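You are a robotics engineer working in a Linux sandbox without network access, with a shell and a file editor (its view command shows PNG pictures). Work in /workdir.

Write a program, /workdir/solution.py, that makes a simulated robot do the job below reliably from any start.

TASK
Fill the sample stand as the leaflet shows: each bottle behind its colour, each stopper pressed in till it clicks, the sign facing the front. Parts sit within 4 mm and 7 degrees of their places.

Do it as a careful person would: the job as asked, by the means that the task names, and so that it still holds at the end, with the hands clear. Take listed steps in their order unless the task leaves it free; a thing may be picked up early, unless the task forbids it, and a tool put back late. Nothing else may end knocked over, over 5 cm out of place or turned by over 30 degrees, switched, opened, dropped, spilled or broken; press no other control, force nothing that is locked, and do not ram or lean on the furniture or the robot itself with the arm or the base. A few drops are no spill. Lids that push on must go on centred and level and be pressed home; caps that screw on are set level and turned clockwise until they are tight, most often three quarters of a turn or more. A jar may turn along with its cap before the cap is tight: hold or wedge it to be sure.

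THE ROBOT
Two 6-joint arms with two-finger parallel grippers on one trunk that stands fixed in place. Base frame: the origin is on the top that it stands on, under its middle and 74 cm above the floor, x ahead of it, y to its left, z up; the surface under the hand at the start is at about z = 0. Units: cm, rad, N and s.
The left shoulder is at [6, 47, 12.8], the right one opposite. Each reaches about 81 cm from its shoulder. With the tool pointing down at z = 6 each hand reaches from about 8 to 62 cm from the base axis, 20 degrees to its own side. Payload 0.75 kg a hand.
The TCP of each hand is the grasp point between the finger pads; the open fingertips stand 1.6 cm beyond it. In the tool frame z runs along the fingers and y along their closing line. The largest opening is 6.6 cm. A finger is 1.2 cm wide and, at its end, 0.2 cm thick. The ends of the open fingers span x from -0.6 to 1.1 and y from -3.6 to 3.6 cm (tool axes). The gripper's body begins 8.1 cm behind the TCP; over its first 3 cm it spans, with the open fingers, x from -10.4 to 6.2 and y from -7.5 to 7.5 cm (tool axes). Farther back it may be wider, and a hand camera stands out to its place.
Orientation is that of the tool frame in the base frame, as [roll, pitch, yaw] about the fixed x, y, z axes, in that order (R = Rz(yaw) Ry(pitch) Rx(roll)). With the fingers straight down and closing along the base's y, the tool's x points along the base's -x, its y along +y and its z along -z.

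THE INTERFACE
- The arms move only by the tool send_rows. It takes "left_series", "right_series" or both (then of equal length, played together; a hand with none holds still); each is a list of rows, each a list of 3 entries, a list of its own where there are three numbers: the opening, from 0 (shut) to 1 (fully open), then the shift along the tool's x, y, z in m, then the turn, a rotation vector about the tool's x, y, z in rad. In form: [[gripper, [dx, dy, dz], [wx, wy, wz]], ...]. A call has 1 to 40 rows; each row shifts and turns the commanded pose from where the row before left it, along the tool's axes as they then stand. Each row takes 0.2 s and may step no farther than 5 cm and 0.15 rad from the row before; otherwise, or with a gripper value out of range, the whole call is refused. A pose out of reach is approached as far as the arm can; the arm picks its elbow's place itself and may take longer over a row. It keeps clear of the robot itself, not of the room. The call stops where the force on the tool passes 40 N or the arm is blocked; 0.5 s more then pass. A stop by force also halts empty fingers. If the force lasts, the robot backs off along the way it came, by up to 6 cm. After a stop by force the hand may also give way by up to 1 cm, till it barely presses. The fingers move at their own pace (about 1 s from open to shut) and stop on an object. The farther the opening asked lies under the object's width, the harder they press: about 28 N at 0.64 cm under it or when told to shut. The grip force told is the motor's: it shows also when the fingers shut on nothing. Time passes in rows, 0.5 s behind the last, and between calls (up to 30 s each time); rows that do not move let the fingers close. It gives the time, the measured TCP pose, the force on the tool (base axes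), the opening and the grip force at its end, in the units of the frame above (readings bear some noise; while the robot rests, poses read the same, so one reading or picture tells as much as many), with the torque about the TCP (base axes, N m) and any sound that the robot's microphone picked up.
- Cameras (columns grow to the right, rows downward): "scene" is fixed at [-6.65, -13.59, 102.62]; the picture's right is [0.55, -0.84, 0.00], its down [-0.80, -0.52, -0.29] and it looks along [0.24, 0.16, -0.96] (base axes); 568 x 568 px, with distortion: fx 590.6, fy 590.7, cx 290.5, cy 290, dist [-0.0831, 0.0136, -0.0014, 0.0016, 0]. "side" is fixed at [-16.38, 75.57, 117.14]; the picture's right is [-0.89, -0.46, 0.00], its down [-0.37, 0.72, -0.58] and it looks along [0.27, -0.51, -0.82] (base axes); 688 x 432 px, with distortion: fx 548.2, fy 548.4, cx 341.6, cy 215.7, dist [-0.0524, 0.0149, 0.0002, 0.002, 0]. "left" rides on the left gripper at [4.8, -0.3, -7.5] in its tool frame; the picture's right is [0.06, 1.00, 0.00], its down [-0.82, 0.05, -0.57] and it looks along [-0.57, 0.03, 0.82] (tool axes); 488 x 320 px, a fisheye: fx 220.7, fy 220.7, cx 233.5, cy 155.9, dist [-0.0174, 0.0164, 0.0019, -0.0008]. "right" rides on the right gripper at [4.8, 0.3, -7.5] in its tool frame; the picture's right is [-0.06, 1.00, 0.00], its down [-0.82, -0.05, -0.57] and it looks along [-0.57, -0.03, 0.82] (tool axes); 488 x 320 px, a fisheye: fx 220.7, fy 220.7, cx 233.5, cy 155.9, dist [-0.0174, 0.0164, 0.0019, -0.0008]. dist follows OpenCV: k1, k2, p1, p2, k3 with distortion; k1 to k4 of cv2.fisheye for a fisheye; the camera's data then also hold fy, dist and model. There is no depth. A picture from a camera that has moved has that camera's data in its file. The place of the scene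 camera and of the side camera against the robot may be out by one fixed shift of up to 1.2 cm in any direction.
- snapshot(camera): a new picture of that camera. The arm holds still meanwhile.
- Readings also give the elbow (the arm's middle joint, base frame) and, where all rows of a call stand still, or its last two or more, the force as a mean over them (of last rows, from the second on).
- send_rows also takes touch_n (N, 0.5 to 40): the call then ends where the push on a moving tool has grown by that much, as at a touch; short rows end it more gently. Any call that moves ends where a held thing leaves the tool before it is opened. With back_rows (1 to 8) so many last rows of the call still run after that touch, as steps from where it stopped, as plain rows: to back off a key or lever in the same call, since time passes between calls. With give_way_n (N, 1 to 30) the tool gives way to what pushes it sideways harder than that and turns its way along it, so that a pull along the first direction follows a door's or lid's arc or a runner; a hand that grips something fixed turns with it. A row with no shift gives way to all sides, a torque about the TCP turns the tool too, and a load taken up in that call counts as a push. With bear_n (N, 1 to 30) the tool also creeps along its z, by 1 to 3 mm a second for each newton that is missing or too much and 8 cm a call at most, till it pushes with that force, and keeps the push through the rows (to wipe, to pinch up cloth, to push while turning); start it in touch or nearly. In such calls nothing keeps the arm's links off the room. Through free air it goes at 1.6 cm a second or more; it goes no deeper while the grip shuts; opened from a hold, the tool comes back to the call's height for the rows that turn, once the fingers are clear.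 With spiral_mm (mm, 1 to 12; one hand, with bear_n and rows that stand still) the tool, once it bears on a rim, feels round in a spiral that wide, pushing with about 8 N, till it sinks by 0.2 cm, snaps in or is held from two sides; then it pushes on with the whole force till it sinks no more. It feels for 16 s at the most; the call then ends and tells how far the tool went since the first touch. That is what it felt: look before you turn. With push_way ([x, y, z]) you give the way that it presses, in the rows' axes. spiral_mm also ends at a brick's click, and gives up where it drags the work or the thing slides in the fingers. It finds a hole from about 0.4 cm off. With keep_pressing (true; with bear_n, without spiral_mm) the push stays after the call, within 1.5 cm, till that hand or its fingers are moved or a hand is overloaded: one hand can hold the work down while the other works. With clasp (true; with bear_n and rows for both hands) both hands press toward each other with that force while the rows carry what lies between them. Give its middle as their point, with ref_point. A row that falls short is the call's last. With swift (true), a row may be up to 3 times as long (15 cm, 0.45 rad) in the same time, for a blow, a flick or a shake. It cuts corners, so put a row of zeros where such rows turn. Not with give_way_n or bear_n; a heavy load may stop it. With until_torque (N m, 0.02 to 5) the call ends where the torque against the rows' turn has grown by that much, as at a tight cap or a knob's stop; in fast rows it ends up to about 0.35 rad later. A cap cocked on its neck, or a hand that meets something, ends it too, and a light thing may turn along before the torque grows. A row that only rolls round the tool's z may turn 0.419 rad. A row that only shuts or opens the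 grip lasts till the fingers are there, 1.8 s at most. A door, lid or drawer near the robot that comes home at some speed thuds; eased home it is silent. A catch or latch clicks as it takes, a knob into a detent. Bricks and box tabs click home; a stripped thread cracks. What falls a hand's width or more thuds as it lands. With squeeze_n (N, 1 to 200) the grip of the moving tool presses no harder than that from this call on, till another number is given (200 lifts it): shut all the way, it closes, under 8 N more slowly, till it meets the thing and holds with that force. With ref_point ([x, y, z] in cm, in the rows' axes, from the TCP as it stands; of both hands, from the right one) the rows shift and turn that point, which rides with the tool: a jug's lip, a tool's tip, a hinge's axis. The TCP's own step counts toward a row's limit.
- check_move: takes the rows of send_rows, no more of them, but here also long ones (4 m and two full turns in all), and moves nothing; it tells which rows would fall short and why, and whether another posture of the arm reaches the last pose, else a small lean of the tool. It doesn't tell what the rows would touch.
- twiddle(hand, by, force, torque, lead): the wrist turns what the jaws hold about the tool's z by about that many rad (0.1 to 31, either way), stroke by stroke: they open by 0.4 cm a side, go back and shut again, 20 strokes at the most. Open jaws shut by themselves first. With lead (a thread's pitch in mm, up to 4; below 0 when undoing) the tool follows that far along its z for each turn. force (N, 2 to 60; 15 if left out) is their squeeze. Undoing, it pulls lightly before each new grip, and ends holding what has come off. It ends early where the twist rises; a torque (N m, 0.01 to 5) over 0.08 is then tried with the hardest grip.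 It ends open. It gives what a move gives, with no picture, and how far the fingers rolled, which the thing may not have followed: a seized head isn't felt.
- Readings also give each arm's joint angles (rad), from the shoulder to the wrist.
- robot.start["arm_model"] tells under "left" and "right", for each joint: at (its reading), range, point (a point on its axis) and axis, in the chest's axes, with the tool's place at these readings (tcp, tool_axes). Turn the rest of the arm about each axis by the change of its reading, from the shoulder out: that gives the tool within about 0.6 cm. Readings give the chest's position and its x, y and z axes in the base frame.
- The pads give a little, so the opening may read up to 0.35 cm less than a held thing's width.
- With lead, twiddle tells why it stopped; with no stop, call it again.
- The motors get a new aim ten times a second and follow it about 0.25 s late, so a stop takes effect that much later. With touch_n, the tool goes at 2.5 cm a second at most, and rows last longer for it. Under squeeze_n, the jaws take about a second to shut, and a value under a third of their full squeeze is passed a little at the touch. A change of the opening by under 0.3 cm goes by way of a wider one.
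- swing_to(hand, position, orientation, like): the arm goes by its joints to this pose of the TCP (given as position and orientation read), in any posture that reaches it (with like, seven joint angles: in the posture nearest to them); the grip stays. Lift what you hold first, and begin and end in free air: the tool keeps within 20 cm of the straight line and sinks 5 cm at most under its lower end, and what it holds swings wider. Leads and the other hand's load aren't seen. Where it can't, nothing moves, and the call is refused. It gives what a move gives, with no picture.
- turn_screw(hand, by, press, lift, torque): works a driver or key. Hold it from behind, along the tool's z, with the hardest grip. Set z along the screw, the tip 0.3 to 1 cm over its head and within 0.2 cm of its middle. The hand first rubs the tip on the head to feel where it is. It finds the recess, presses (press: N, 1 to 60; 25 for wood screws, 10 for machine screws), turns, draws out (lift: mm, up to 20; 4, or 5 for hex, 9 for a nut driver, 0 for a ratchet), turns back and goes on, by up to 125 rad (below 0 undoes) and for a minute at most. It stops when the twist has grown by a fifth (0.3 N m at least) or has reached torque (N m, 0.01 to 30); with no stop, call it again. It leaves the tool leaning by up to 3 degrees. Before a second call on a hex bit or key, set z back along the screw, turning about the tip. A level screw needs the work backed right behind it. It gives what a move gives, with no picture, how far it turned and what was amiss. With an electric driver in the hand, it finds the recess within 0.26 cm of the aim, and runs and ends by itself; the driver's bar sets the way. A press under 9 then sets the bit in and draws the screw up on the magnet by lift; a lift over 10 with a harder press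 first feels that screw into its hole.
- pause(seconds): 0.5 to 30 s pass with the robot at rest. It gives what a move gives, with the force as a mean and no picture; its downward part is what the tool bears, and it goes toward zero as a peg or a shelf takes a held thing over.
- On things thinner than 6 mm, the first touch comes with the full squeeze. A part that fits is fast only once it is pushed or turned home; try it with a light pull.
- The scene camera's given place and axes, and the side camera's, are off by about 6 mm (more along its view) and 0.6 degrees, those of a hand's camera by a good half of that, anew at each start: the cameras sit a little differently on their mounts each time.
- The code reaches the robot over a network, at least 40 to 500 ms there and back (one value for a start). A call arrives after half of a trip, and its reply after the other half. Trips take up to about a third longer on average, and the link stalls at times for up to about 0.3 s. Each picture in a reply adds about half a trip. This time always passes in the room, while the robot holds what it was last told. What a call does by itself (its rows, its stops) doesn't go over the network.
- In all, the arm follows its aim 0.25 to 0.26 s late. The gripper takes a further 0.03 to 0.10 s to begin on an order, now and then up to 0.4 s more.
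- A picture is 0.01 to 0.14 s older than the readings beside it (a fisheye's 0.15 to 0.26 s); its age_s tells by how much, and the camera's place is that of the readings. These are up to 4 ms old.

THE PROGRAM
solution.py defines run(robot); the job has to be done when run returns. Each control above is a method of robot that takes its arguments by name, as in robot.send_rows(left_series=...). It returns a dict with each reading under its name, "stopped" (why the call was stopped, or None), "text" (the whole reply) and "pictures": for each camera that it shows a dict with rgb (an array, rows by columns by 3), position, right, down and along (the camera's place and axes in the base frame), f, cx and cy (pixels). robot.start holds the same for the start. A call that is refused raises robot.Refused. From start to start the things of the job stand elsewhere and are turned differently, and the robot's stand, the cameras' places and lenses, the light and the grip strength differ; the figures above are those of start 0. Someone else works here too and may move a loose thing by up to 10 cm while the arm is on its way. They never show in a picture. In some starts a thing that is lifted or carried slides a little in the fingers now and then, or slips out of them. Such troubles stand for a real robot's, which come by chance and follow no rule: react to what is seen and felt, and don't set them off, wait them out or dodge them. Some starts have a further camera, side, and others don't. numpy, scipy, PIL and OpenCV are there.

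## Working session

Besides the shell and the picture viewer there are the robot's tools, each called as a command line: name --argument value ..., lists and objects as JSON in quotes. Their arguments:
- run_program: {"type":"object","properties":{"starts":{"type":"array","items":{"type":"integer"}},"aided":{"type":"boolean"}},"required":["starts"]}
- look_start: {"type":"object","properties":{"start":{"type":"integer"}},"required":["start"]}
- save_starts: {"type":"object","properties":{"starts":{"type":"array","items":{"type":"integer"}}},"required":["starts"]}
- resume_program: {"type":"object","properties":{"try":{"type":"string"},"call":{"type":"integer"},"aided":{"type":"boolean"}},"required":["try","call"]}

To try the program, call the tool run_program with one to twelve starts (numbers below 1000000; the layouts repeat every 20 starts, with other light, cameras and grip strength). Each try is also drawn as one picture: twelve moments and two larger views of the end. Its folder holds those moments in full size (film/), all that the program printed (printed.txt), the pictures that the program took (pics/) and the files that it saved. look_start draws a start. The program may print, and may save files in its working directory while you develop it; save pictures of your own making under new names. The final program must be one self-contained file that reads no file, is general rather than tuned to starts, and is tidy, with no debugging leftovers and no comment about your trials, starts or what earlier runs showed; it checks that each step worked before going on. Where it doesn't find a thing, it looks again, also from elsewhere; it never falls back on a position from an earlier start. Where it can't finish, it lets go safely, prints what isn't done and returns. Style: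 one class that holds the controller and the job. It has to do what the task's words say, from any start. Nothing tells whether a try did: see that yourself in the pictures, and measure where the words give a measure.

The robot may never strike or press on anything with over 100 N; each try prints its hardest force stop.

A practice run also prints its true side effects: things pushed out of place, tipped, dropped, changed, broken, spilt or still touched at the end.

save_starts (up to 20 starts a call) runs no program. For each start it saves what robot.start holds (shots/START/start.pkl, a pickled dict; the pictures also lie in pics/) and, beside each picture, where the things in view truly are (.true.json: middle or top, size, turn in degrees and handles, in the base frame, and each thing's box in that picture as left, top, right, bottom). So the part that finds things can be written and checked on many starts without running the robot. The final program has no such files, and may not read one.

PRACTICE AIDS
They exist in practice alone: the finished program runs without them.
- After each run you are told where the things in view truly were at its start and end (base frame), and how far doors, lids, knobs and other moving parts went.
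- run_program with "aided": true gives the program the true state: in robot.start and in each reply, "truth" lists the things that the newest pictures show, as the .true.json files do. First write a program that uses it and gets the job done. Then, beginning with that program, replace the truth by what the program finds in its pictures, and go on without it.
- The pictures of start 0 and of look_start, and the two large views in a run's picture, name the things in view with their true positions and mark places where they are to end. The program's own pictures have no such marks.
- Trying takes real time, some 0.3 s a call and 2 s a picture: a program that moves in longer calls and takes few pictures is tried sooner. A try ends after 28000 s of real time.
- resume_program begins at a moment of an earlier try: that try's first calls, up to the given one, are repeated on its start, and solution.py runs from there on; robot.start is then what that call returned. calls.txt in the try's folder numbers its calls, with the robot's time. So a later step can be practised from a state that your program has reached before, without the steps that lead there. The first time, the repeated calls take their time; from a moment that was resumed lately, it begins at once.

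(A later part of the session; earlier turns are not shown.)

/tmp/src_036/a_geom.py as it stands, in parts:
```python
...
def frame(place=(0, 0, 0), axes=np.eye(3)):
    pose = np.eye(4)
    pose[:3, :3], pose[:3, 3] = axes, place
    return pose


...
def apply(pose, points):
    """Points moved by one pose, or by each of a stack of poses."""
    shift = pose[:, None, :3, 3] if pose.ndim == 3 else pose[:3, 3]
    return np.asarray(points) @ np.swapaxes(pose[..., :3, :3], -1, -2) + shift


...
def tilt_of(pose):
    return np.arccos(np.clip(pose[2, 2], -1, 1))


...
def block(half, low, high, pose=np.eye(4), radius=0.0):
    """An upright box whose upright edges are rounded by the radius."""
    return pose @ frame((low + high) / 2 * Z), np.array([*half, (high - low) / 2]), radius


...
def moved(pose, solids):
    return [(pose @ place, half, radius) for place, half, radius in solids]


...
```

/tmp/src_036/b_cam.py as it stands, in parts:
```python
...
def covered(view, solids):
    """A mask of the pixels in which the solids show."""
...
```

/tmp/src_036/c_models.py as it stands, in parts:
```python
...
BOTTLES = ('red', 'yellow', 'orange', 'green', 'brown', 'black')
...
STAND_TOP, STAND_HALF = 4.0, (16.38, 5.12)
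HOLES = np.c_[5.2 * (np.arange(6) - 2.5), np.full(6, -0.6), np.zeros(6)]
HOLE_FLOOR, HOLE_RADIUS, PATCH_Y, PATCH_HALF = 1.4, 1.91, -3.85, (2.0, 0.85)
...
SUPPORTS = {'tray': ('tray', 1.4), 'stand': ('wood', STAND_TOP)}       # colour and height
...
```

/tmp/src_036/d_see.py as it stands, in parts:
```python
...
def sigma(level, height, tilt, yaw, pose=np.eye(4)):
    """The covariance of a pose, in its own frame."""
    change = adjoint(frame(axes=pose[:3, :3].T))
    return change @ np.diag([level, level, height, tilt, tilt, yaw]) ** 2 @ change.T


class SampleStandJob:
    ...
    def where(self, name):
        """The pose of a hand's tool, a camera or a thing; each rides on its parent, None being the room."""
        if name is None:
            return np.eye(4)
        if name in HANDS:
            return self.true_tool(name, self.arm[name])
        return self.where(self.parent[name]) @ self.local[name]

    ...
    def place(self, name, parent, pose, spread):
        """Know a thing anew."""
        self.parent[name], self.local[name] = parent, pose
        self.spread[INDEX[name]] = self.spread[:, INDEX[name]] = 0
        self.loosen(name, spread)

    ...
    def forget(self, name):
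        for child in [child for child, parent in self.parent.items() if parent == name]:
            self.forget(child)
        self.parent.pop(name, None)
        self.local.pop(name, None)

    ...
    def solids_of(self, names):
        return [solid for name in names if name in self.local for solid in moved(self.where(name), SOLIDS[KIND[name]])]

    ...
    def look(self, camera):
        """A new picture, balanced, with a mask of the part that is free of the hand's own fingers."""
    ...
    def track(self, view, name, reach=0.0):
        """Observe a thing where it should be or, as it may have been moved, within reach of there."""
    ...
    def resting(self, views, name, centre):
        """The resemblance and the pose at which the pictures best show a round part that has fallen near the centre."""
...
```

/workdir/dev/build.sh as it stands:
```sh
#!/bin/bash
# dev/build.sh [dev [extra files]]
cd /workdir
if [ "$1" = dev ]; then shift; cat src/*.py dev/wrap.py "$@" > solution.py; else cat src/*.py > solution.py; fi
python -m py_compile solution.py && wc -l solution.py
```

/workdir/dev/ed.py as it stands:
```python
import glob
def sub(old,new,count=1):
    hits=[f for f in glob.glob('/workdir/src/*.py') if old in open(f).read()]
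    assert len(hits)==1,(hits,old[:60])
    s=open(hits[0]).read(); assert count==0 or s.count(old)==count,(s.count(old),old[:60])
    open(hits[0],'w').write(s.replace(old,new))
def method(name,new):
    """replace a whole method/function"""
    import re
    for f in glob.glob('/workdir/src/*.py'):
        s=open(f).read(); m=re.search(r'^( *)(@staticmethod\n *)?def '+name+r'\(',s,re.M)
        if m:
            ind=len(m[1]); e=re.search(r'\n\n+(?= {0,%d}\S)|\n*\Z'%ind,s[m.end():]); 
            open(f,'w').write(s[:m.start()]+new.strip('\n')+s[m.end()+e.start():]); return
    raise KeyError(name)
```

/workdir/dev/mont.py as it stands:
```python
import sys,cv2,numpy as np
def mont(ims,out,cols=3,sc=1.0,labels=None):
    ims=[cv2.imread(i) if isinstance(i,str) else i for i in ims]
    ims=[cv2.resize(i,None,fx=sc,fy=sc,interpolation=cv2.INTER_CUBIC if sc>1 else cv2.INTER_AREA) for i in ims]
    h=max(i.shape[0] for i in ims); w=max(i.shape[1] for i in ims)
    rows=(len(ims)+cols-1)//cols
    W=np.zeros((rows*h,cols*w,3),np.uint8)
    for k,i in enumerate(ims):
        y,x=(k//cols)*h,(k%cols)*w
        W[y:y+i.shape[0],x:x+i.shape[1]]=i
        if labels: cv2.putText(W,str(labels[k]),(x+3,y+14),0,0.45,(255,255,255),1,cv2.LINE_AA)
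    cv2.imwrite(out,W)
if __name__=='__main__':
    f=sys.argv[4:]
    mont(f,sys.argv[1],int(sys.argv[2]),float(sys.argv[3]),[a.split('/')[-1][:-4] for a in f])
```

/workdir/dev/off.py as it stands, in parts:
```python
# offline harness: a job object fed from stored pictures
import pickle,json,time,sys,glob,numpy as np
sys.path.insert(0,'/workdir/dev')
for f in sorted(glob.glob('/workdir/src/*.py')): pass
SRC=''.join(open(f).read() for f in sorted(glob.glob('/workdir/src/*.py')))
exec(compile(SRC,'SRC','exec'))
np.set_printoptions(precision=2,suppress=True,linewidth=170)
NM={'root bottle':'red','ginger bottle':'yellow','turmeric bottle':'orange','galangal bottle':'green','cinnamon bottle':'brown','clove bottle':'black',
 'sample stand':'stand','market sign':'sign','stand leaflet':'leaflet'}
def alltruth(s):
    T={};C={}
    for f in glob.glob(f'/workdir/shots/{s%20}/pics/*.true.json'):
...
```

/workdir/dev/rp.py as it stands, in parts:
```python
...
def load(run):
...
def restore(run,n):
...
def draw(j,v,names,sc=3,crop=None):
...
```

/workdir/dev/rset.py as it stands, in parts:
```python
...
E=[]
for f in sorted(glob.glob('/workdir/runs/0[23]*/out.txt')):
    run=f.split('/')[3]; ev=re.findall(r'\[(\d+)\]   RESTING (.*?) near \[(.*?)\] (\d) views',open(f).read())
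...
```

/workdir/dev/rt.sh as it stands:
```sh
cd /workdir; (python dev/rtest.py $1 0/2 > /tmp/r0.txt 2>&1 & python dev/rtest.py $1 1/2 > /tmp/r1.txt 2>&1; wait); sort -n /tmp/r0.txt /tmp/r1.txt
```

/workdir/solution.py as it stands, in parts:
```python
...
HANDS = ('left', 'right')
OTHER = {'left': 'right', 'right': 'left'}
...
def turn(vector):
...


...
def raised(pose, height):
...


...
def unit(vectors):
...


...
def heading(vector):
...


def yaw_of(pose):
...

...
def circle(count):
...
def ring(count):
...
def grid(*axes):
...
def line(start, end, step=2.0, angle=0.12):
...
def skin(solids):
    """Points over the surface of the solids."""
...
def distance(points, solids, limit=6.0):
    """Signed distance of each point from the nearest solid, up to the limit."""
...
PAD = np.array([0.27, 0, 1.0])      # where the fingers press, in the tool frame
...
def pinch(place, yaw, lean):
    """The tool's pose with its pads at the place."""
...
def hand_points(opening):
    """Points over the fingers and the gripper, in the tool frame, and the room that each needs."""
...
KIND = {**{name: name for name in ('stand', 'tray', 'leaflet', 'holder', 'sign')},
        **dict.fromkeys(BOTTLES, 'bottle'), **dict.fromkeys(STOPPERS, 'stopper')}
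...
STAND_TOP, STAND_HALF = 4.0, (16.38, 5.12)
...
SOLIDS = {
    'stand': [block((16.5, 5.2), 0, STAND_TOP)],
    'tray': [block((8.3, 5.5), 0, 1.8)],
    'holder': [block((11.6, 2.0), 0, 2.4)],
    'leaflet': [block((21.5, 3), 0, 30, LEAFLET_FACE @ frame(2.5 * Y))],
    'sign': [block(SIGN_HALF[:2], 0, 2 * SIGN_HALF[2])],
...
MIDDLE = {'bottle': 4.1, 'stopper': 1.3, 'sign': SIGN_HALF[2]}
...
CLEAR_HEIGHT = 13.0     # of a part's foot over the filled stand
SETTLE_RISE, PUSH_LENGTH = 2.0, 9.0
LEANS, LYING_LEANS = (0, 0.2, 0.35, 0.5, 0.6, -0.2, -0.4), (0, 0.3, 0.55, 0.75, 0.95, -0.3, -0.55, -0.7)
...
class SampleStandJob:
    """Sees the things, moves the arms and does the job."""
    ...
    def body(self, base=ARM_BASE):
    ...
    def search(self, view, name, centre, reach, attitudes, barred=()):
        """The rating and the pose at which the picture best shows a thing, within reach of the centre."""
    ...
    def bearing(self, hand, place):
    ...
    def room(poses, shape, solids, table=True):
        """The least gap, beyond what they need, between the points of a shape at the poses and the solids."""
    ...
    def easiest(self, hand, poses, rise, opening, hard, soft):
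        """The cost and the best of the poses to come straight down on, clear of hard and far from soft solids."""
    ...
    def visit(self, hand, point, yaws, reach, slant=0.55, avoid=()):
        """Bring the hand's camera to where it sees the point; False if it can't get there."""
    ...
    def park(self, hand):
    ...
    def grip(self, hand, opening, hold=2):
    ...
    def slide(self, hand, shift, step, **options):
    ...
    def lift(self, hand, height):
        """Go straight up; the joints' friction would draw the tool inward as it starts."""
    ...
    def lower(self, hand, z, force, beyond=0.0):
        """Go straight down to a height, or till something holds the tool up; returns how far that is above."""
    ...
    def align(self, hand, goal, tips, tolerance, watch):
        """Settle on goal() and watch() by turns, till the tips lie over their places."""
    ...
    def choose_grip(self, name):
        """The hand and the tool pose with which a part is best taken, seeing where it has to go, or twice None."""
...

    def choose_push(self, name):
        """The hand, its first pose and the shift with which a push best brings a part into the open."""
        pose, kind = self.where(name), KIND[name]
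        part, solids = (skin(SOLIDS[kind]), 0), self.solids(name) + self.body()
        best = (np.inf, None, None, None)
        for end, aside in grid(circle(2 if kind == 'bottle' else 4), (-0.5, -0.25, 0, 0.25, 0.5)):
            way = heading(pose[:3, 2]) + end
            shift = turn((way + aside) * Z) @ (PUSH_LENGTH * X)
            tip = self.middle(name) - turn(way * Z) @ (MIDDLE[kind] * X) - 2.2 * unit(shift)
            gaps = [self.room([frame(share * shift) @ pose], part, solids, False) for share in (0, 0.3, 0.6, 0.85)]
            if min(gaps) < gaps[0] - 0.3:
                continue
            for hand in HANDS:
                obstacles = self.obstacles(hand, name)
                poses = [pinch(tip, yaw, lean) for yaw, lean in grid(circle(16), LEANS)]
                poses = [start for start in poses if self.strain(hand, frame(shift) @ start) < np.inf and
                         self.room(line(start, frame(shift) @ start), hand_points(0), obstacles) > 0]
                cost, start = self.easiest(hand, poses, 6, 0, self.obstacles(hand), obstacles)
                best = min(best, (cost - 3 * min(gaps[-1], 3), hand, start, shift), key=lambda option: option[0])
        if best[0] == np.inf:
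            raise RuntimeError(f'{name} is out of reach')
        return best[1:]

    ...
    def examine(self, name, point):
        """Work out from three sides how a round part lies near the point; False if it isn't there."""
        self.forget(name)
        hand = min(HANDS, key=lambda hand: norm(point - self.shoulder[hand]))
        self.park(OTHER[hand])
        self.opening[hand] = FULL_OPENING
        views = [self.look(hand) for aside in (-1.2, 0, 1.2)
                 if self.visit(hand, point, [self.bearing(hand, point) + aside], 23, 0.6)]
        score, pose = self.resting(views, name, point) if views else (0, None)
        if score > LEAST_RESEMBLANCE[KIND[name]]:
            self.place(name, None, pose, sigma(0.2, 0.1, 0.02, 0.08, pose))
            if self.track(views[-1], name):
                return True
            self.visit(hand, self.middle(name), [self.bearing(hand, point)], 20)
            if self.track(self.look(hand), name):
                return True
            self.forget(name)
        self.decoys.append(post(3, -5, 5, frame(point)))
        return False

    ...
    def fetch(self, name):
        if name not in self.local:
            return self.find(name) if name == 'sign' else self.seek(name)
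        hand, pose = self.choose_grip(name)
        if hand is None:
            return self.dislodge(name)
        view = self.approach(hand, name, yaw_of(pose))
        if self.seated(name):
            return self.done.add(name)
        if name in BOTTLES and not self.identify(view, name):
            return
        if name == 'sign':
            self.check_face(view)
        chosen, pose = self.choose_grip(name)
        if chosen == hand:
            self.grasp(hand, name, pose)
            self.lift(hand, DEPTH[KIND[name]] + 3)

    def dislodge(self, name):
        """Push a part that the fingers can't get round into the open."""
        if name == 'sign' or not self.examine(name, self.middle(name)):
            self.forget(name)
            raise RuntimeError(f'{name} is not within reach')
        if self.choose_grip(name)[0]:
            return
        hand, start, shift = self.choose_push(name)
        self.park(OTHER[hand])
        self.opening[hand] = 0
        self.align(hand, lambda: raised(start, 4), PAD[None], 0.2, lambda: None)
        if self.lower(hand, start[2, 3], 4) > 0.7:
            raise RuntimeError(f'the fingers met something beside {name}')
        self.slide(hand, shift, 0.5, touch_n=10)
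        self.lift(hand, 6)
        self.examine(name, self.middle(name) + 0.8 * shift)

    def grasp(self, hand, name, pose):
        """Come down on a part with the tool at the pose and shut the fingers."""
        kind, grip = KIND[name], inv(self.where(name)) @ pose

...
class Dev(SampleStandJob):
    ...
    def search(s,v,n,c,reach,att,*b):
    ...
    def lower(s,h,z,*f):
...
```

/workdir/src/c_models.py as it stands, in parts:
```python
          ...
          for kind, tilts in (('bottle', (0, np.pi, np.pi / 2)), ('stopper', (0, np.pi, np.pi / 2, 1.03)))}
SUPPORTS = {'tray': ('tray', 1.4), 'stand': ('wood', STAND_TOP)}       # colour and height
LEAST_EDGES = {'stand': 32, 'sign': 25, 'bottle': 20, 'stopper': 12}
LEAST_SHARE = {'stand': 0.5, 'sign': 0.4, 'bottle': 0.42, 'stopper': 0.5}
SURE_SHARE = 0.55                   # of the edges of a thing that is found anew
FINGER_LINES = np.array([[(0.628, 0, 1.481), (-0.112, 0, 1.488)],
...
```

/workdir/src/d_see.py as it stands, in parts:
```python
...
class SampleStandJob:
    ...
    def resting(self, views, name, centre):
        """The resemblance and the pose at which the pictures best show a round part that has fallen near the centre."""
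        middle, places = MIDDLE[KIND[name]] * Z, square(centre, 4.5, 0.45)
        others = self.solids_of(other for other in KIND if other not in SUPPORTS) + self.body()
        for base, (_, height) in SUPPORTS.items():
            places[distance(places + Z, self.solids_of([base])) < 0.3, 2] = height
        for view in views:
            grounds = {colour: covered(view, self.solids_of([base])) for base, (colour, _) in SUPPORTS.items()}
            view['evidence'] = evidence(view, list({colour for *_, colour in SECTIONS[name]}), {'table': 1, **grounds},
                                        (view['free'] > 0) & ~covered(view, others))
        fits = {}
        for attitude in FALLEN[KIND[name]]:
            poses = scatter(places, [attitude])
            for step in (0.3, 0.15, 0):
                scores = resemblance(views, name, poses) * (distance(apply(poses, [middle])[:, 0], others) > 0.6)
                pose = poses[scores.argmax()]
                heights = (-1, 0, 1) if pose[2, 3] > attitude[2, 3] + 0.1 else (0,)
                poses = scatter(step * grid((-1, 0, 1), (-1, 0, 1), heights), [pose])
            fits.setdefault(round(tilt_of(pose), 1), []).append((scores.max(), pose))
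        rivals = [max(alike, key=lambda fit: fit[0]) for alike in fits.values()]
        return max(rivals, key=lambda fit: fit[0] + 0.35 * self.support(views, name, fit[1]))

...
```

View /workdir/v/a.png

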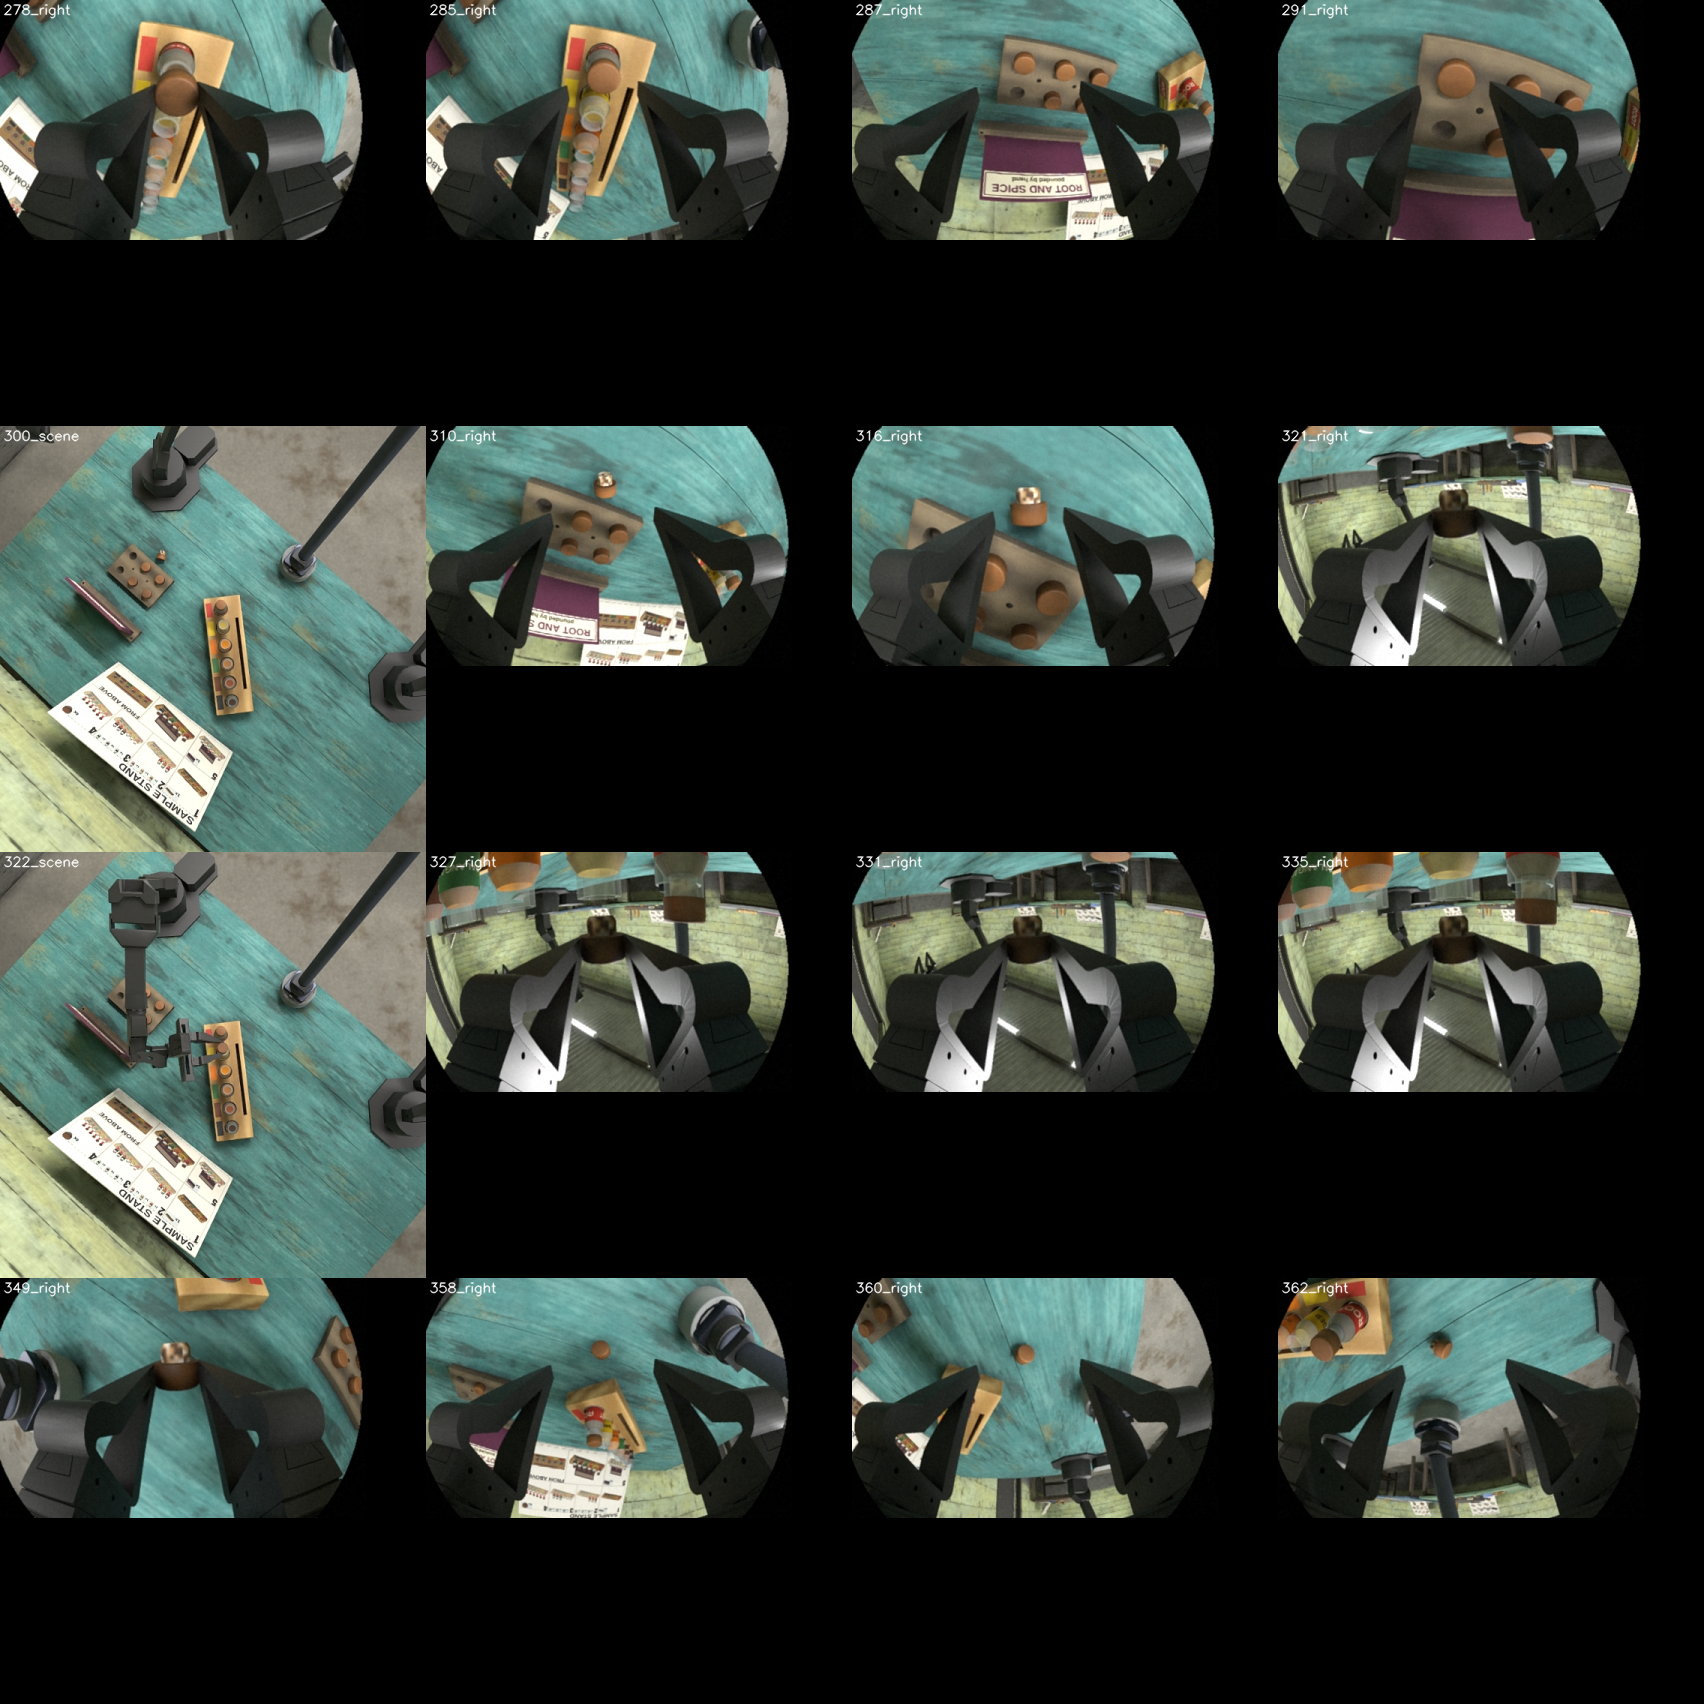

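```bash
cd /workdir; cat > dev/z4.py <<'EOF'
exec(open('/workdir/dev/rp.py').read().split("if __name__")[0])
log,states=load('036_start538'); ims=[];lab=[]
for n in (781,809,563):
    for k in [k for k in sorted(states) if k<=n][-3:]:
        j,v=restore('036_start538',k); ims.append(draw(j,v,[],1)); lab.append(str(k))
mont(ims,'/workdir/v/a.png',3,1.0,lab)
EOF
python dev/z4.py
```

```text
(no output)
```

View /workdir/v/a.png

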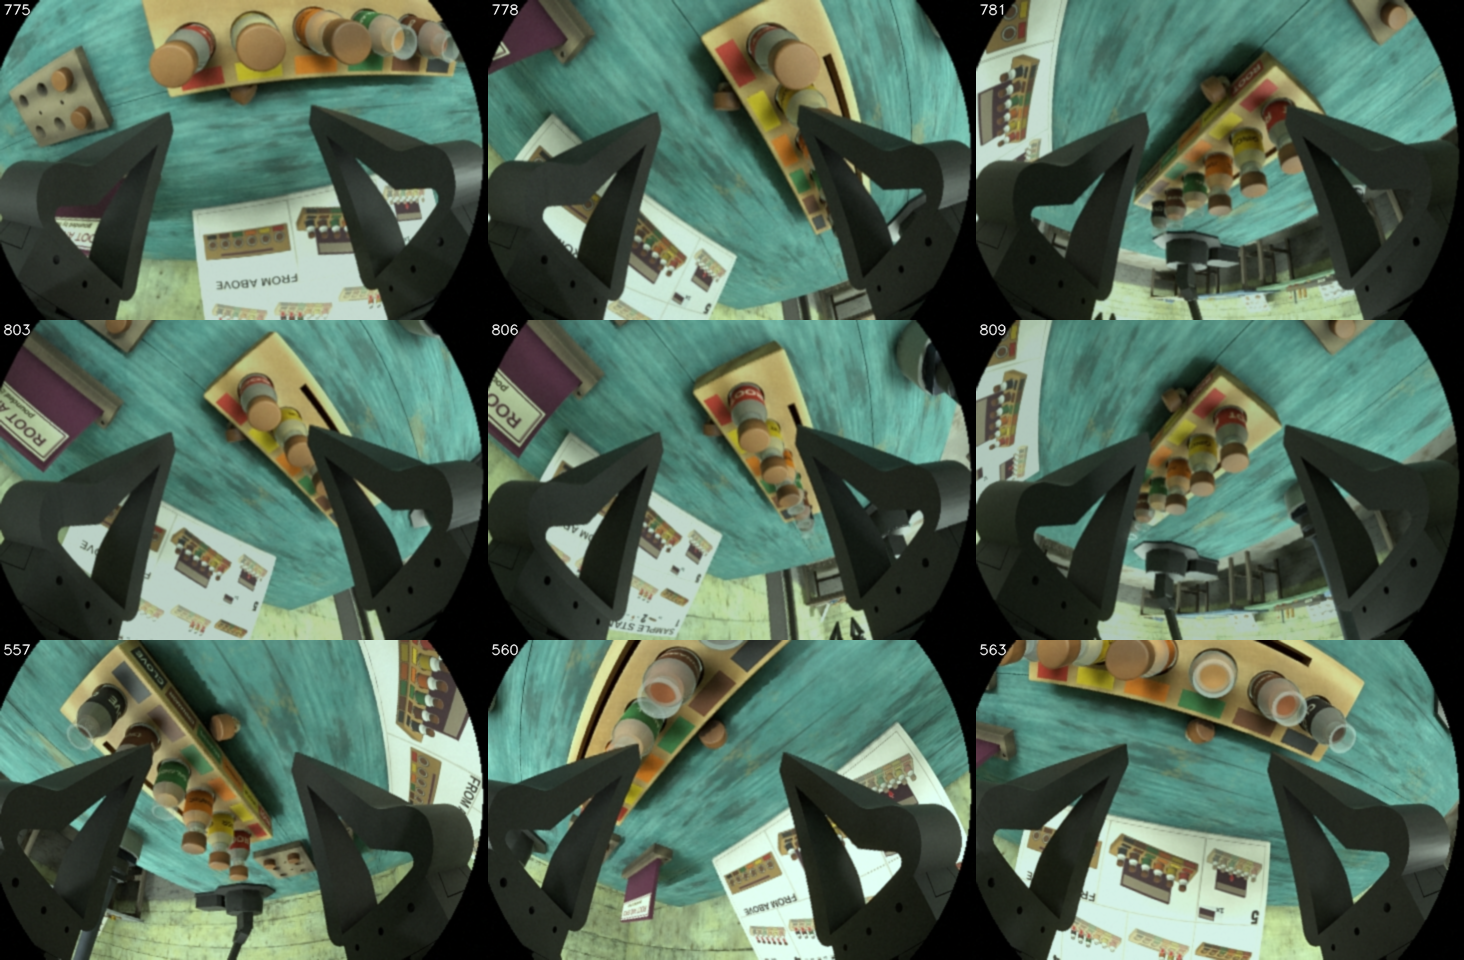

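```bash
cd /workdir; sed -i "s#/workdir/runs/0\[23\]\*/out.txt#/workdir/runs/0[23]*/out.txt#" dev/rset.py; (time python dev/rset.py) 2>&1 | tail -6; bash dev/rt.sh stopper > /tmp/rt_s0.txt; bash dev/rt.sh bottle > /tmp/rt_b0.txt; grep -c BAD /tmp/rt_s0.txt /tmp/rt_b0.txt; wc -l /tmp/rt_s0.txt /tmp/rt_b0.txt
cat > /tmp/e_d.py <<'EOF'
exec(open('/workdir/dev/ed.py').read())
sub('''SUPPORTS = {'tray': ('tray', 1.4), 'stand': ('wood', STAND_TOP)}       # colour and height
''','''SUPPORTS = {'tray': ('tray', 1.4), 'stand': ('wood', STAND_TOP)}       # colour and height
PATCHES = {colour + ' patch': block(PATCH_HALF, STAND_TOP, STAND_TOP, frame((hole[0], PATCH_Y, 0)))
           for colour, hole in zip(BOTTLES, HOLES)}
''')
sub('''        for view in views:
            grounds = {colour: covered(view, self.solids_of([base])) for base, (colour, _) in SUPPORTS.items()}
''','''        coloured = {colour: self.solids_of([base]) for base, (colour, _) in SUPPORTS.items()}
        coloured.update({colour: moved(self.where('stand'), [patch]) for colour, patch in PATCHES.items()})
        for view in views:
            grounds = {colour: covered(view, solids) for colour, solids in coloured.items()}
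''')
EOF
python /tmp/e_d.py;  bash dev/rt.sh stopper > /tmp/rt_s1.txt; bash dev/rt.sh bottle > /tmp/rt_b1.txt; grep -c BAD /tmp/rt_s1.txt /tmp/rt_b1.txt; diff <(sed 's/ [0-9]*s$//' /tmp/rt_s0.txt /tmp/rt_b0.txt) <(sed 's/ [0-9]*s$//' /tmp/rt_s1.txt /tmp/rt_b1.txt) | grep "^[<>]" | sort -k2,2n -s
```

```text
036_start538 172
Counter({('bottle', (90, 2)): 51, ('bottle', None): 34, ('stopper', None): 28, ('stopper', (60, 1)): 17, ('stopper', (90, 1)): 16, ('stopper', (0, 1)): 6, ('stopper', (0, 2)): 5, ('stopper', (180, 1)): 4, ('stopper', (0, 5)): 3, ('bottle', (0, 4)): 2, ('stopper', (90, 5)): 2, ('stopper', (60, 3)): 1, ('bottle', (90, 6)): 1, ('stopper', (0, 3)): 1, ('bottle', (0, 8)): 1})

real	0m23.647s
user	0m19.886s
sys	0m3.667s
/tmp/rt_s0.txt:8
/tmp/rt_b0.txt:0
   83 /tmp/rt_s0.txt
   89 /tmp/rt_b0.txt
  172 total
/tmp/rt_s1.txt:9
/tmp/rt_b1.txt:0
<  48 316/812  none          got  59 z1.4 s -15 False
>  48 316/812  none          got  59 z1.4 s -23 False
<  51 316/864  none          got  59 z1.4 s  -9 False
>  51 316/864  none          got  59 z1.4 s -18 False
<  52 316/890  none          got  59 z1.4 s  -8 False
>  52 316/890  none          got  59 z1.4 s -17 False
<  53 316/916  none          got  90 z4.9 s  -3 False
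>  53 316/916  none          got  90 z4.9 s  -6 False
<  68 318/277  true  90 z5.7 got  90 z5.4 s  37 True err 0.33 0.34
>  68 318/277  true  90 z5.7 got  90 z5.4 s  34 True err 0.33 0.38
< 104 324/163  true   0 z8.1 got   0 z7.9 s  42 True err 0.16 0.16
> 104 324/163  true   0 z8.1 got   0 z7.9 s  41 True err 0.16 0.16
< 105 324/267  true   0 z5.3 got   0 z4.9 s  21 False err 0.53 0.53 BAD
> 105 324/267  true   0 z5.3 got   0 z5.2 s  12 False err 0.22 0.22 BAD
< 106 324/276  none          got 180 z4.8 s  14 False
> 106 324/276  none          got   0 z4.9 s  -0 False
< 109 324/295  true   0 z5.3 got   0 z4.9 s  20 False err 0.57 0.57 BAD
> 109 324/295  true   0 z5.3 got   0 z4.9 s  15 False err 0.47 0.47 BAD
< 110 324/551  true   0 z5.3 got   0 z4.9 s  21 False err 0.57 0.57 BAD
> 110 324/551  true   0 z5.3 got   0 z4.9 s  15 False err 0.49 0.49 BAD
< 124 437/250  none          got   0 z4.9 s  44 True
> 124 437/250  none          got  59 z1.4 s  51 True BAD
< 130 437/298  none          got  90 z4.9 s  66 False
> 130 437/298  none          got  90 z1.4 s  52 False
< 159 538/529  true  91 z5.4 got  90 z5.0 s  75 True err 0.35 0.33
> 159 538/529  true  91 z5.4 got  90 z5.2 s  50 True err 0.24 0.25
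< 160 538/538  true  91 z5.4 got  90 z5.0 s  72 True err 0.35 0.33
> 160 538/538  true  91 z5.4 got  90 z5.2 s  55 True err 0.25 0.29
< 164 538/616  true  60 z1.3 got  59 z1.4 s  84 True err 0.22 0.24
> 164 538/616  true  60 z1.3 got  59 z1.4 s  83 True err 0.14 0.17
< 165 538/625  true  60 z1.3 got  59 z1.4 s  76 True err 0.14 0.15
> 165 538/625  true  60 z1.3 got  59 z1.4 s  73 True err 0.14 0.15
< 166 538/655  true  60 z1.3 got  59 z1.4 s  79 True err 0.18 0.19
> 166 538/655  true  60 z1.3 got  59 z1.4 s  79 True err 0.16 0.15
< 168 538/752  true  60 z1.3 got   0 z4.9 s  58 False err 5.72 5.72 BAD
> 168 538/752  true  60 z1.3 got  90 z1.4 s  36 False err 0.41 0.41 BAD
```

```bash
cd /workdir; grep " 538/\|BAD" /tmp/rt_s0.txt; echo; grep " 538/\|BAD" /tmp/rt_s1.txt; grep -A8 "RESTING.*" runs/032_start437/out.txt | sed -n 1,14p | cut -c1-160
```

```text
 62 317/306  true  46 z2.6 got   0 z2.2 s  79 True err 0.61 0.62 BAD 2s
105 324/267  true   0 z5.3 got   0 z4.9 s  21 False err 0.53 0.53 BAD 2s
109 324/295  true   0 z5.3 got   0 z4.9 s  20 False err 0.57 0.57 BAD 2s
110 324/551  true   0 z5.3 got   0 z4.9 s  21 False err 0.57 0.57 BAD 2s
131 437/408  true   0 z2.0 got  59 z1.4 s 162 True err 0.76 0.74 BAD 2s
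133 437/545  true   0 z2.0 got  90 z1.4 s 153 False err 1.11 1.11 BAD 2s
159 538/529  true  91 z5.4 got  90 z5.0 s  75 True err 0.35 0.33 2s
160 538/538  true  91 z5.4 got  90 z5.0 s  72 True err 0.35 0.33 2s
161 538/554  true  58 z1.3 got  59 z1.4 s  94 True err 0.15 0.16 2s
162 538/563  true  58 z1.3 got  59 z1.4 s 105 True err 0.14 0.16 2s
163 538/591  true  58 z1.3 got  59 z1.4 s 104 True err 0.16 0.17 2s
164 538/616  true  60 z1.3 got  59 z1.4 s  84 True err 0.22 0.24 2s
165 538/625  true  60 z1.3 got  59 z1.4 s  76 True err 0.14 0.15 2s
166 538/655  true  60 z1.3 got  59 z1.4 s  79 True err 0.18 0.19 3s
167 538/686  true  60 z1.3 got  59 z1.4 s  64 False err 0.16 0.16 2s
168 538/752  true  60 z1.3 got   0 z4.9 s  58 False err 5.72 5.72 BAD 2s
169 538/766  true  60 z1.3 got   0 z1.3 s  51 False err 0.57 0.57 BAD 2s
170 538/1058 true 180 z1.3 got 180 z1.3 s 101 True err 0.19 0.18 2s
171 538/1096 true  91 z1.4 got  90 z1.4 s  85 True err 0.13 0.16 2s

 62 317/306  true  46 z2.6 got   0 z2.2 s  79 True err 0.61 0.62 BAD 2s
105 324/267  true   0 z5.3 got   0 z5.2 s  12 False err 0.22 0.22 BAD 2s
109 324/295  true   0 z5.3 got   0 z4.9 s  15 False err 0.47 0.47 BAD 2s
110 324/551  true   0 z5.3 got   0 z4.9 s  15 False err 0.49 0.49 BAD 2s
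124 437/250  none          got  59 z1.4 s  51 True BAD 2s
131 437/408  true   0 z2.0 got  59 z1.4 s 162 True err 0.76 0.74 BAD 2s
133 437/545  true   0 z2.0 got  90 z1.4 s 153 False err 1.11 1.11 BAD 2s
159 538/529  true  91 z5.4 got  90 z5.2 s  50 True err 0.24 0.25 2s
160 538/538  true  91 z5.4 got  90 z5.2 s  55 True err 0.25 0.29 2s
161 538/554  true  58 z1.3 got  59 z1.4 s  94 True err 0.15 0.16 2s
162 538/563  true  58 z1.3 got  59 z1.4 s 105 True err 0.14 0.16 2s
163 538/591  true  58 z1.3 got  59 z1.4 s 104 True err 0.16 0.17 2s
164 538/616  true  60 z1.3 got  59 z1.4 s  83 True err 0.14 0.17 2s
165 538/625  true  60 z1.3 got  59 z1.4 s  73 True err 0.14 0.15 2s
166 538/655  true  60 z1.3 got  59 z1.4 s  79 True err 0.16 0.15 2s
167 538/686  true  60 z1.3 got  59 z1.4 s  64 False err 0.16 0.16 2s
168 538/752  true  60 z1.3 got  90 z1.4 s  36 False err 0.41 0.41 BAD 2s
169 538/766  true  60 z1.3 got   0 z1.3 s  51 False err 0.57 0.57 BAD 2s
170 538/1058 true 180 z1.3 got 180 z1.3 s 101 True err 0.19 0.18 2s
171 538/1096 true  91 z1.4 got  90 z1.4 s  85 True err 0.13 0.16 2s
[250]   RESTING stopper 1 near [34.84 21.58 1.35] 3 views score 56.73 [37.74 17.85 4.9 90.0 165.0]
[250]     l stopper 1 FAIL 8/0.31 d=0.00   err [1.94 39.35 2.9] tilt 90.0/0
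[252]     l stopper 1 FAIL 9/0.27 d=0.00   err [1.94 39.35 2.9] tilt 90.0/0
[260]   RESTING stopper 1 near [56.64 -1.78 1.35] 3 views score 70.03 [61.66 -0.21 1.35 90.0 45.0]
[260]     r stopper 1 FAIL 0/0.00 d=0.00   err [25.86 21.29 -0.65] tilt 90.0/0
[262]     r stopper 1 FAIL 0/0.00 d=0.00   err [25.86 21.29 -0.65] tilt 90.0/0
[269]   RESTING stopper 1 near [70.45 1.79 1.35] 3 views score 0.0 [65.5 -0.76 1.3 0.0 0.0]
[277]   RESTING stopper 1 near [30.05 -30.33 2.75] 3 views score 154.07 [31.31 -33.28 1.35 90.0 150.0]
[277]      true cork stopper [30.2 -27.0 2.0] 0 -90.0
[277]      true cork stopper [35.8 -27.0 2.0] 0 -90.0
[277]      true cork stopper [30.2 -32.5 2.0] 0 -90.0
[277]      true cork stopper [35.8 -32.5 2.0] 0 -90.0
[277]     r stopper 1 FAIL 13/0.33 d=0.00   err [1.11 -0.78 -0.65] tilt 90.0/0
[279]     r stopper 1 FAIL 15/0.38 d=0.00   err [1.11 -0.78 -0.65] tilt 90.0/0
```

```bash
cd /workdir; cat > dev/z5.py <<'EOF'
import os; os.environ['OMP_NUM_THREADS']=os.environ['OPENBLAS_NUM_THREADS']='1'
exec(open('/workdir/dev/rp.py').read().split("if __name__")[0])
import re
if len(sys.argv)>1 and sys.argv[1]=='tall':
    PATCHES.update({colour + ' patch': block((2.0,1.1), 1.0, STAND_TOP, frame((hole[0], -4.1, 0))) for colour, hole in zip(BOTTLES, HOLES)})
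for run,ns in (('036_start538',(529,538,554,563,579,625,643,686,701,752,766,781,809,824,850,872,897,947,962,1043)),('032_start437',(250,298))):
  txt=open(f'/workdir/runs/{run}/out.txt').read(); log,states=load(run)
  for n,name,c,nv,sc in re.findall(r'\[(\d+)\]   RESTING (.*?) near \[(.*?)\] (\d) views score (.*)',txt):
    n=int(n)
    if n not in ns: continue
    c=np.array(list(map(float,c.split()))); views=[]
    for k in [k for k in sorted(states) if k<=n][-int(nv):]:
        j,v=restore(run,k); j.forget(name); views.append(j.look(v['camera']))
    s,p=j.resting(views,name,c); j.place(name,None,p,sigma(0.2,0.1,0.02,0.08,p))
    print(n,'was',sc,'now',round(s),apply(p,1.3*Z),round(np.degrees(tilt_of(p))),j.track(views[-1],name),flush=True)
EOF
python dev/z5.py > /tmp/a.txt & python dev/z5.py tall > /tmp/b.txt; wait; paste /tmp/a.txt <(sed 's/.*now/| tall/' /tmp/b.txt)
```

```text
529 was 74.21 [29.32 19.59 5.05 90.0 -75.0] now 50 [29.44 19.59  5.2 ] 90 True	| tall 37 [29.44 19.59  5.2 ] 90 True
538 was 72.36 [29.28 19.62 5.2 90.0 -90.0] now 55 [29.43 19.62  5.2 ] 90 True	| tall 39 [29.43 19.62  5.2 ] 90 True
554 was 94.5 [31.74 10.98 1.44 59.01 135.0] now 94 [31.74 10.98  1.44] 59 True	| tall 94 [31.74 10.98  1.44] 59 True
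563 was 104.75 [31.78 10.97 1.44 59.01 135.0] now 105 [31.78 10.97  1.44] 59 True	| tall 104 [31.78 10.97  1.44] 59 True
579 was 9.2 [28.55 15.14 4.99 59.01 180.0] now -15 [31.07 12.79  1.35] 90 False	| tall -18 [31.19 12.79  1.35] 90 False
625 was 76.44 [30.77 3.85 1.44 59.01 90.0] now 73 [30.77  3.86  1.44] 59 True	| tall 72 [30.79  3.85  1.44] 59 True
643 was 37.54 [27.87 15.17 4.99 59.01 150.0] now -10 [27.7  14.82  4.99] 59 False	| tall -12 [27.7  14.82  5.14] 59 False
686 was 64.21 [30.54 -2.23 1.44 59.01 45.0] now 64 [30.54 -2.23  1.44] 59 False	| tall 64 [30.54 -2.23  1.44] 59 False
701 was 71.23 [27.24 -5.61 4.9 90.0 -30.0] now 0 [25.81 -6.76  4.85] 0 False	| tall 0 [25.81 -6.76  4.85] 0 False
752 was 57.4 [27.9 -5.79 4.85 0.0 0.0] now 36 [30.75 -1.84  1.35] 90 False	| tall 36 [30.75 -1.84  1.35] 90 False
766 was 55.96 [30.93 -1.92 1.44 59.01 120.0] now 51 [30.82 -1.69  1.3 ] 0 False	| tall 51 [30.82 -1.69  1.3 ] 0 False
781 was 71.18 [27.12 -5.07 4.9 90.0 0.0] now 48 [30.62 -2.22  1.3 ] 0 False	| tall 48 [30.62 -2.22  1.3 ] 0 False
809 was 85.78 [27.61 -5.94 4.85 0.0 0.0] now 49 [30.49 -1.69  1.35] 90 False	| tall 49 [30.49 -1.69  1.35] 90 False
824 was 83.12 [27.13 -4.59 4.9 90.0 15.0] now 72 [30.53 -2.15  1.44] 59 True	| tall 71 [30.53 -2.15  1.44] 59 True
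850 was 83.58 [27.23 -5.37 4.99 59.01 0.0] now 62 [30.75 -2.07  1.3 ] 0 False	| tall 62 [30.75 -2.07  1.3 ] 0 False
872 was 93.16 [27.29 -5.62 4.99 59.01 -30.0] now 47 [30.7  -1.63  1.35] 90 False	| tall 38 [30.52 -2.28  1.3 ] 0 False
897 was 90.25 [27.71 -5.9 4.85 0.0 0.0] now 43 [30.56 -2.15  1.3 ] 0 False	| tall 43 [30.56 -2.15  1.3 ] 0 False
947 was 55.92 [30.82 -2.0 1.44 59.01 105.0] now 56 [30.82 -2.    1.44] 59 False	| tall 55 [30.82 -2.    1.44] 59 False
962 was 76.16 [27.19 -4.98 4.99 59.01 0.0] now 55 [30.61 -2.22  1.44] 59 False	| tall 55 [30.61 -2.22  1.44] 59 False
1043 was 70.18 [27.14 -4.83 4.99 59.01 0.0] now 57 [30.56 -2.22  1.44] 59 False	| tall 57 [30.56 -2.22  1.44] 59 False
250 was 56.73 [37.74 17.85 4.9 90.0 165.0] now 51 [35.96 19.14  1.44] 59 True	| tall 25 [35.83 19.88  1.35] 90 False
298 was 65.63 [37.4 17.54 4.9 90.0 150.0] now 52 [35.78 19.39  1.35] 90 False	| tall 44 [35.78 19.39  1.35] 90 False
```

```bash
cd /workdir; cat > /tmp/e_e.py <<'EOF'
exec(open('/workdir/dev/ed.py').read())
sub('''PATCHES = {colour + ' patch': block(PATCH_HALF, STAND_TOP, STAND_TOP, frame((hole[0], PATCH_Y, 0)))
           for colour, hole in zip(BOTTLES, HOLES)}
''','''PATCHES = {colour + ' patch': [block(PATCH_HALF, STAND_TOP, STAND_TOP, frame((hole[0], PATCH_Y, 0))),
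                               block((PATCH_HALF[0], 0), 1.0, 3.0, frame((hole[0], -STAND_HALF[1], 0)))]
           for colour, hole in zip(BOTTLES, HOLES)}         # on the stand's top and front
''')
sub("moved(self.where('stand'), [patch]) for colour, patch in PATCHES.items()","moved(self.where('stand'), solids) for colour, solids in PATCHES.items()")
sub('''            self.visit(hand, self.middle(name), [self.bearing(hand, point)], 20)
            if self.track(self.look(hand), name):
                return True
            self.forget(name)
''','''            open_side = circle(12)[distance(self.middle(name) + 3 * ring(12), self.solids(name), 30).argmax()]
            for yaw in (open_side + np.pi, self.bearing(hand, point)):
                self.visit(hand, self.middle(name), [yaw], 20)
                if self.track(self.look(hand), name):
                    return True
            self.forget(name)
''')
method('choose_push','''
    def shoves(self, name):
        """Ways to shift a part, by a push from behind or, a stopper, in any grip: cost, pads' place, opening, shift."""
        pose, kind, middle = self.where(name), KIND[name], self.middle(name)
        part, solids = (skin(SOLIDS[kind]), 0), self.solids(name) + self.body()
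        for end, aside in grid(circle(2 if kind == 'bottle' else 4), (-0.5, -0.25, 0, 0.25, 0.5)):
            way = heading(pose[:3, 2]) + end
            shift = turn((way + aside) * Z) @ (SHOVE_LENGTH * X)
            gaps = [self.room([frame(share * shift) @ pose], part, solids, False) for share in (0, 0.3, 0.6, 0.85)]
            if min(gaps) >= gaps[0] - 0.3:
                cost = -3 * min(gaps[-1], 3) - 0.3 * gaps[-1]
                yield cost, middle - turn(way * Z) @ (MIDDLE[kind] * X) - 2.2 * unit(shift), 0, shift
                if kind == 'stopper':
                    yield cost - 4, middle, DRAG_OPENING, shift + Z

    def choose_shove(self, name):
        """The hand, its first pose, its opening and the shift that best bring a part into the open."""
        best = (np.inf, None)
        for cost, pad, opening, shift in sorted(self.shoves(name), key=lambda shove: shove[0]):
            for hand in HANDS if cost < best[0] else ():
                obstacles = self.obstacles(hand, name)
                poses = [pinch(pad, yaw, lean) for yaw, lean in grid(circle(24), LEANS)]
                poses = [start for start in poses if self.strain(hand, frame(shift) @ start) < np.inf and
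                         self.room(line(start, frame(shift) @ start), hand_points(opening), obstacles) > 0]
                strain, start = self.easiest(hand, poses, 6, opening, self.obstacles(hand), obstacles)
                best = min(best, (cost + strain, hand, start, opening, shift), key=lambda option: option[0])
        if best[0] == np.inf:
            raise RuntimeError(f'{name} is out of reach')
        return best[1:]
''')
sub("SETTLE_RISE, PUSH_LENGTH = 2.0, 9.0","SETTLE_RISE, SHOVE_LENGTH, DRAG_OPENING = 2.0, 9.0, 5.0")
method('dislodge','''
    def dislodge(self, name):
        """Push or drag a part into the open, if it can't be gripped properly where it lies."""
        if name == 'sign' or not self.examine(name, self.middle(name)):
            self.forget(name)
            raise RuntimeError(f'{name} is not within reach')
        if self.choose_grip(name)[0]:
            return
        hand, start, opening, shift = self.choose_shove(name)
        self.park(OTHER[hand])
        self.opening[hand] = opening
        self.align(hand, lambda: raised(start, 4), PAD[None], 0.2, lambda: None)
        if self.lower(hand, start[2, 3], 4) > 0.7:
            raise RuntimeError(f'the fingers met something beside {name}')
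        self.grip(hand, 0)
        self.slide(hand, shift, 0.5, touch_n=10)
        self.grip(hand, opening)
        self.lift(hand, 6)
        self.examine(name, self.middle(name) + 0.9 * shift)
''')
EOF
python /tmp/e_e.py; dev/build.sh; awk 'length>120' solution.py
cat > dev/z6.py <<'EOF'
import os; os.environ['OMP_NUM_THREADS']=os.environ['OPENBLAS_NUM_THREADS']='1'
exec(open('/workdir/dev/rp.py').read().split("if __name__")[0])
SampleStandJob.permitted=lambda *a: True
run='036_start538'; log,states=load(run)
for n in (538,563,600,625,664,686):
    views=[]
    k=[k for k in sorted(states) if k<=n][-3:]
    for kk in k:
        j,v=restore(run,kk); j.forget('stopper 4'); views.append(j.look(v['camera']))
    import re
    c=np.array(list(map(float,re.search(r'\[%d\]   RESTING .*? near \[(.*?)\]'%n,open(f'/workdir/runs/{run}/out.txt').read())[1].split())))
    s,p=j.resting(views,'stopper 4',c); j.place('stopper 4',None,p,sigma(0.2,0.1,0.02,0.08,p)); t0=time.time()
    try:
        h,st,o,sh=j.choose_shove('stopper 4'); print(n,round(s),j.middle('stopper 4'),h,st[:3,3],round(yaw_of(st),2),round(tilt_of(st@np.diag([1,-1,-1,1])),2),o,sh,f'{time.time()-t0:.0f}s',flush=True)
    except RuntimeError as e: print(n,e)
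EOF
python dev/z5.py > /tmp/a.txt & python dev/z6.py; wait; cat /tmp/a.txt | sed 's/was.*now//' | tr '\n' ';'
```

```text
1938 solution.py
538 48 [29.43 19.62  5.2 ] left [29.7  19.62  6.2 ] -0.0 0.0 5.0 [ 8.72 -2.23  1.  ] 4s
563 105 [31.78 10.97  1.44] left [31.87 10.97  2.47] 3.14 0.35 5.0 [ 6.36 -6.36  1.  ] 7s
600 103 [31.71 10.95  1.44] left [31.95 10.95  2.45] 3.14 0.5 5.0 [ 7.69 -4.68  1.  ] 6s
625 72 [30.79  3.85  1.44] left [30.88  3.85  2.47] 3.14 0.35 5.0 [ 9.   -0.11  1.  ] 6s
664 72 [30.7   3.93  1.44] left [30.94  3.93  2.45] 3.14 0.5 5.0 [8.75 2.12 1.  ] 7s
686 64 [30.54 -2.23  1.44] right [30.63 -2.23  2.47] 3.14 0.35 5.0 [ 7.74 -4.59  1.  ] 13s
529  44 [29.44 19.59  5.2 ] 90 True;538  48 [29.43 19.62  5.2 ] 90 True;554  94 [31.74 10.98  1.44] 59 True;563  105 [31.78 10.97  1.44] 59 True;579  -16 [31.19 12.79  1.35] 90 False;625  72 [30.79  3.85  1.44] 59 True;643  -10 [27.7  14.82  4.99] 59 False;686  64 [30.54 -2.23  1.44] 59 False;701  0 [25.81 -6.76  4.85] 0 False;752  36 [30.75 -1.84  1.35] 90 False;766  51 [30.82 -1.69  1.3 ] 0 False;781  48 [30.62 -2.22  1.3 ] 0 False;809  49 [30.49 -1.69  1.35] 90 False;824  71 [30.53 -2.15  1.44] 59 True;850  62 [30.75 -2.07  1.3 ] 0 False;872  38 [30.52 -2.28  1.3 ] 0 False;897  43 [30.56 -2.15  1.3 ] 0 False;947  55 [30.82 -2.    1.44] 59 False;962  55 [30.61 -2.22  1.44] 59 False;1043  57 [30.56 -2.22  1.44] 59 False;250  25 [35.83 19.88  1.35] 90 False;298  44 [35.78 19.39  1.35] 90 False;
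```

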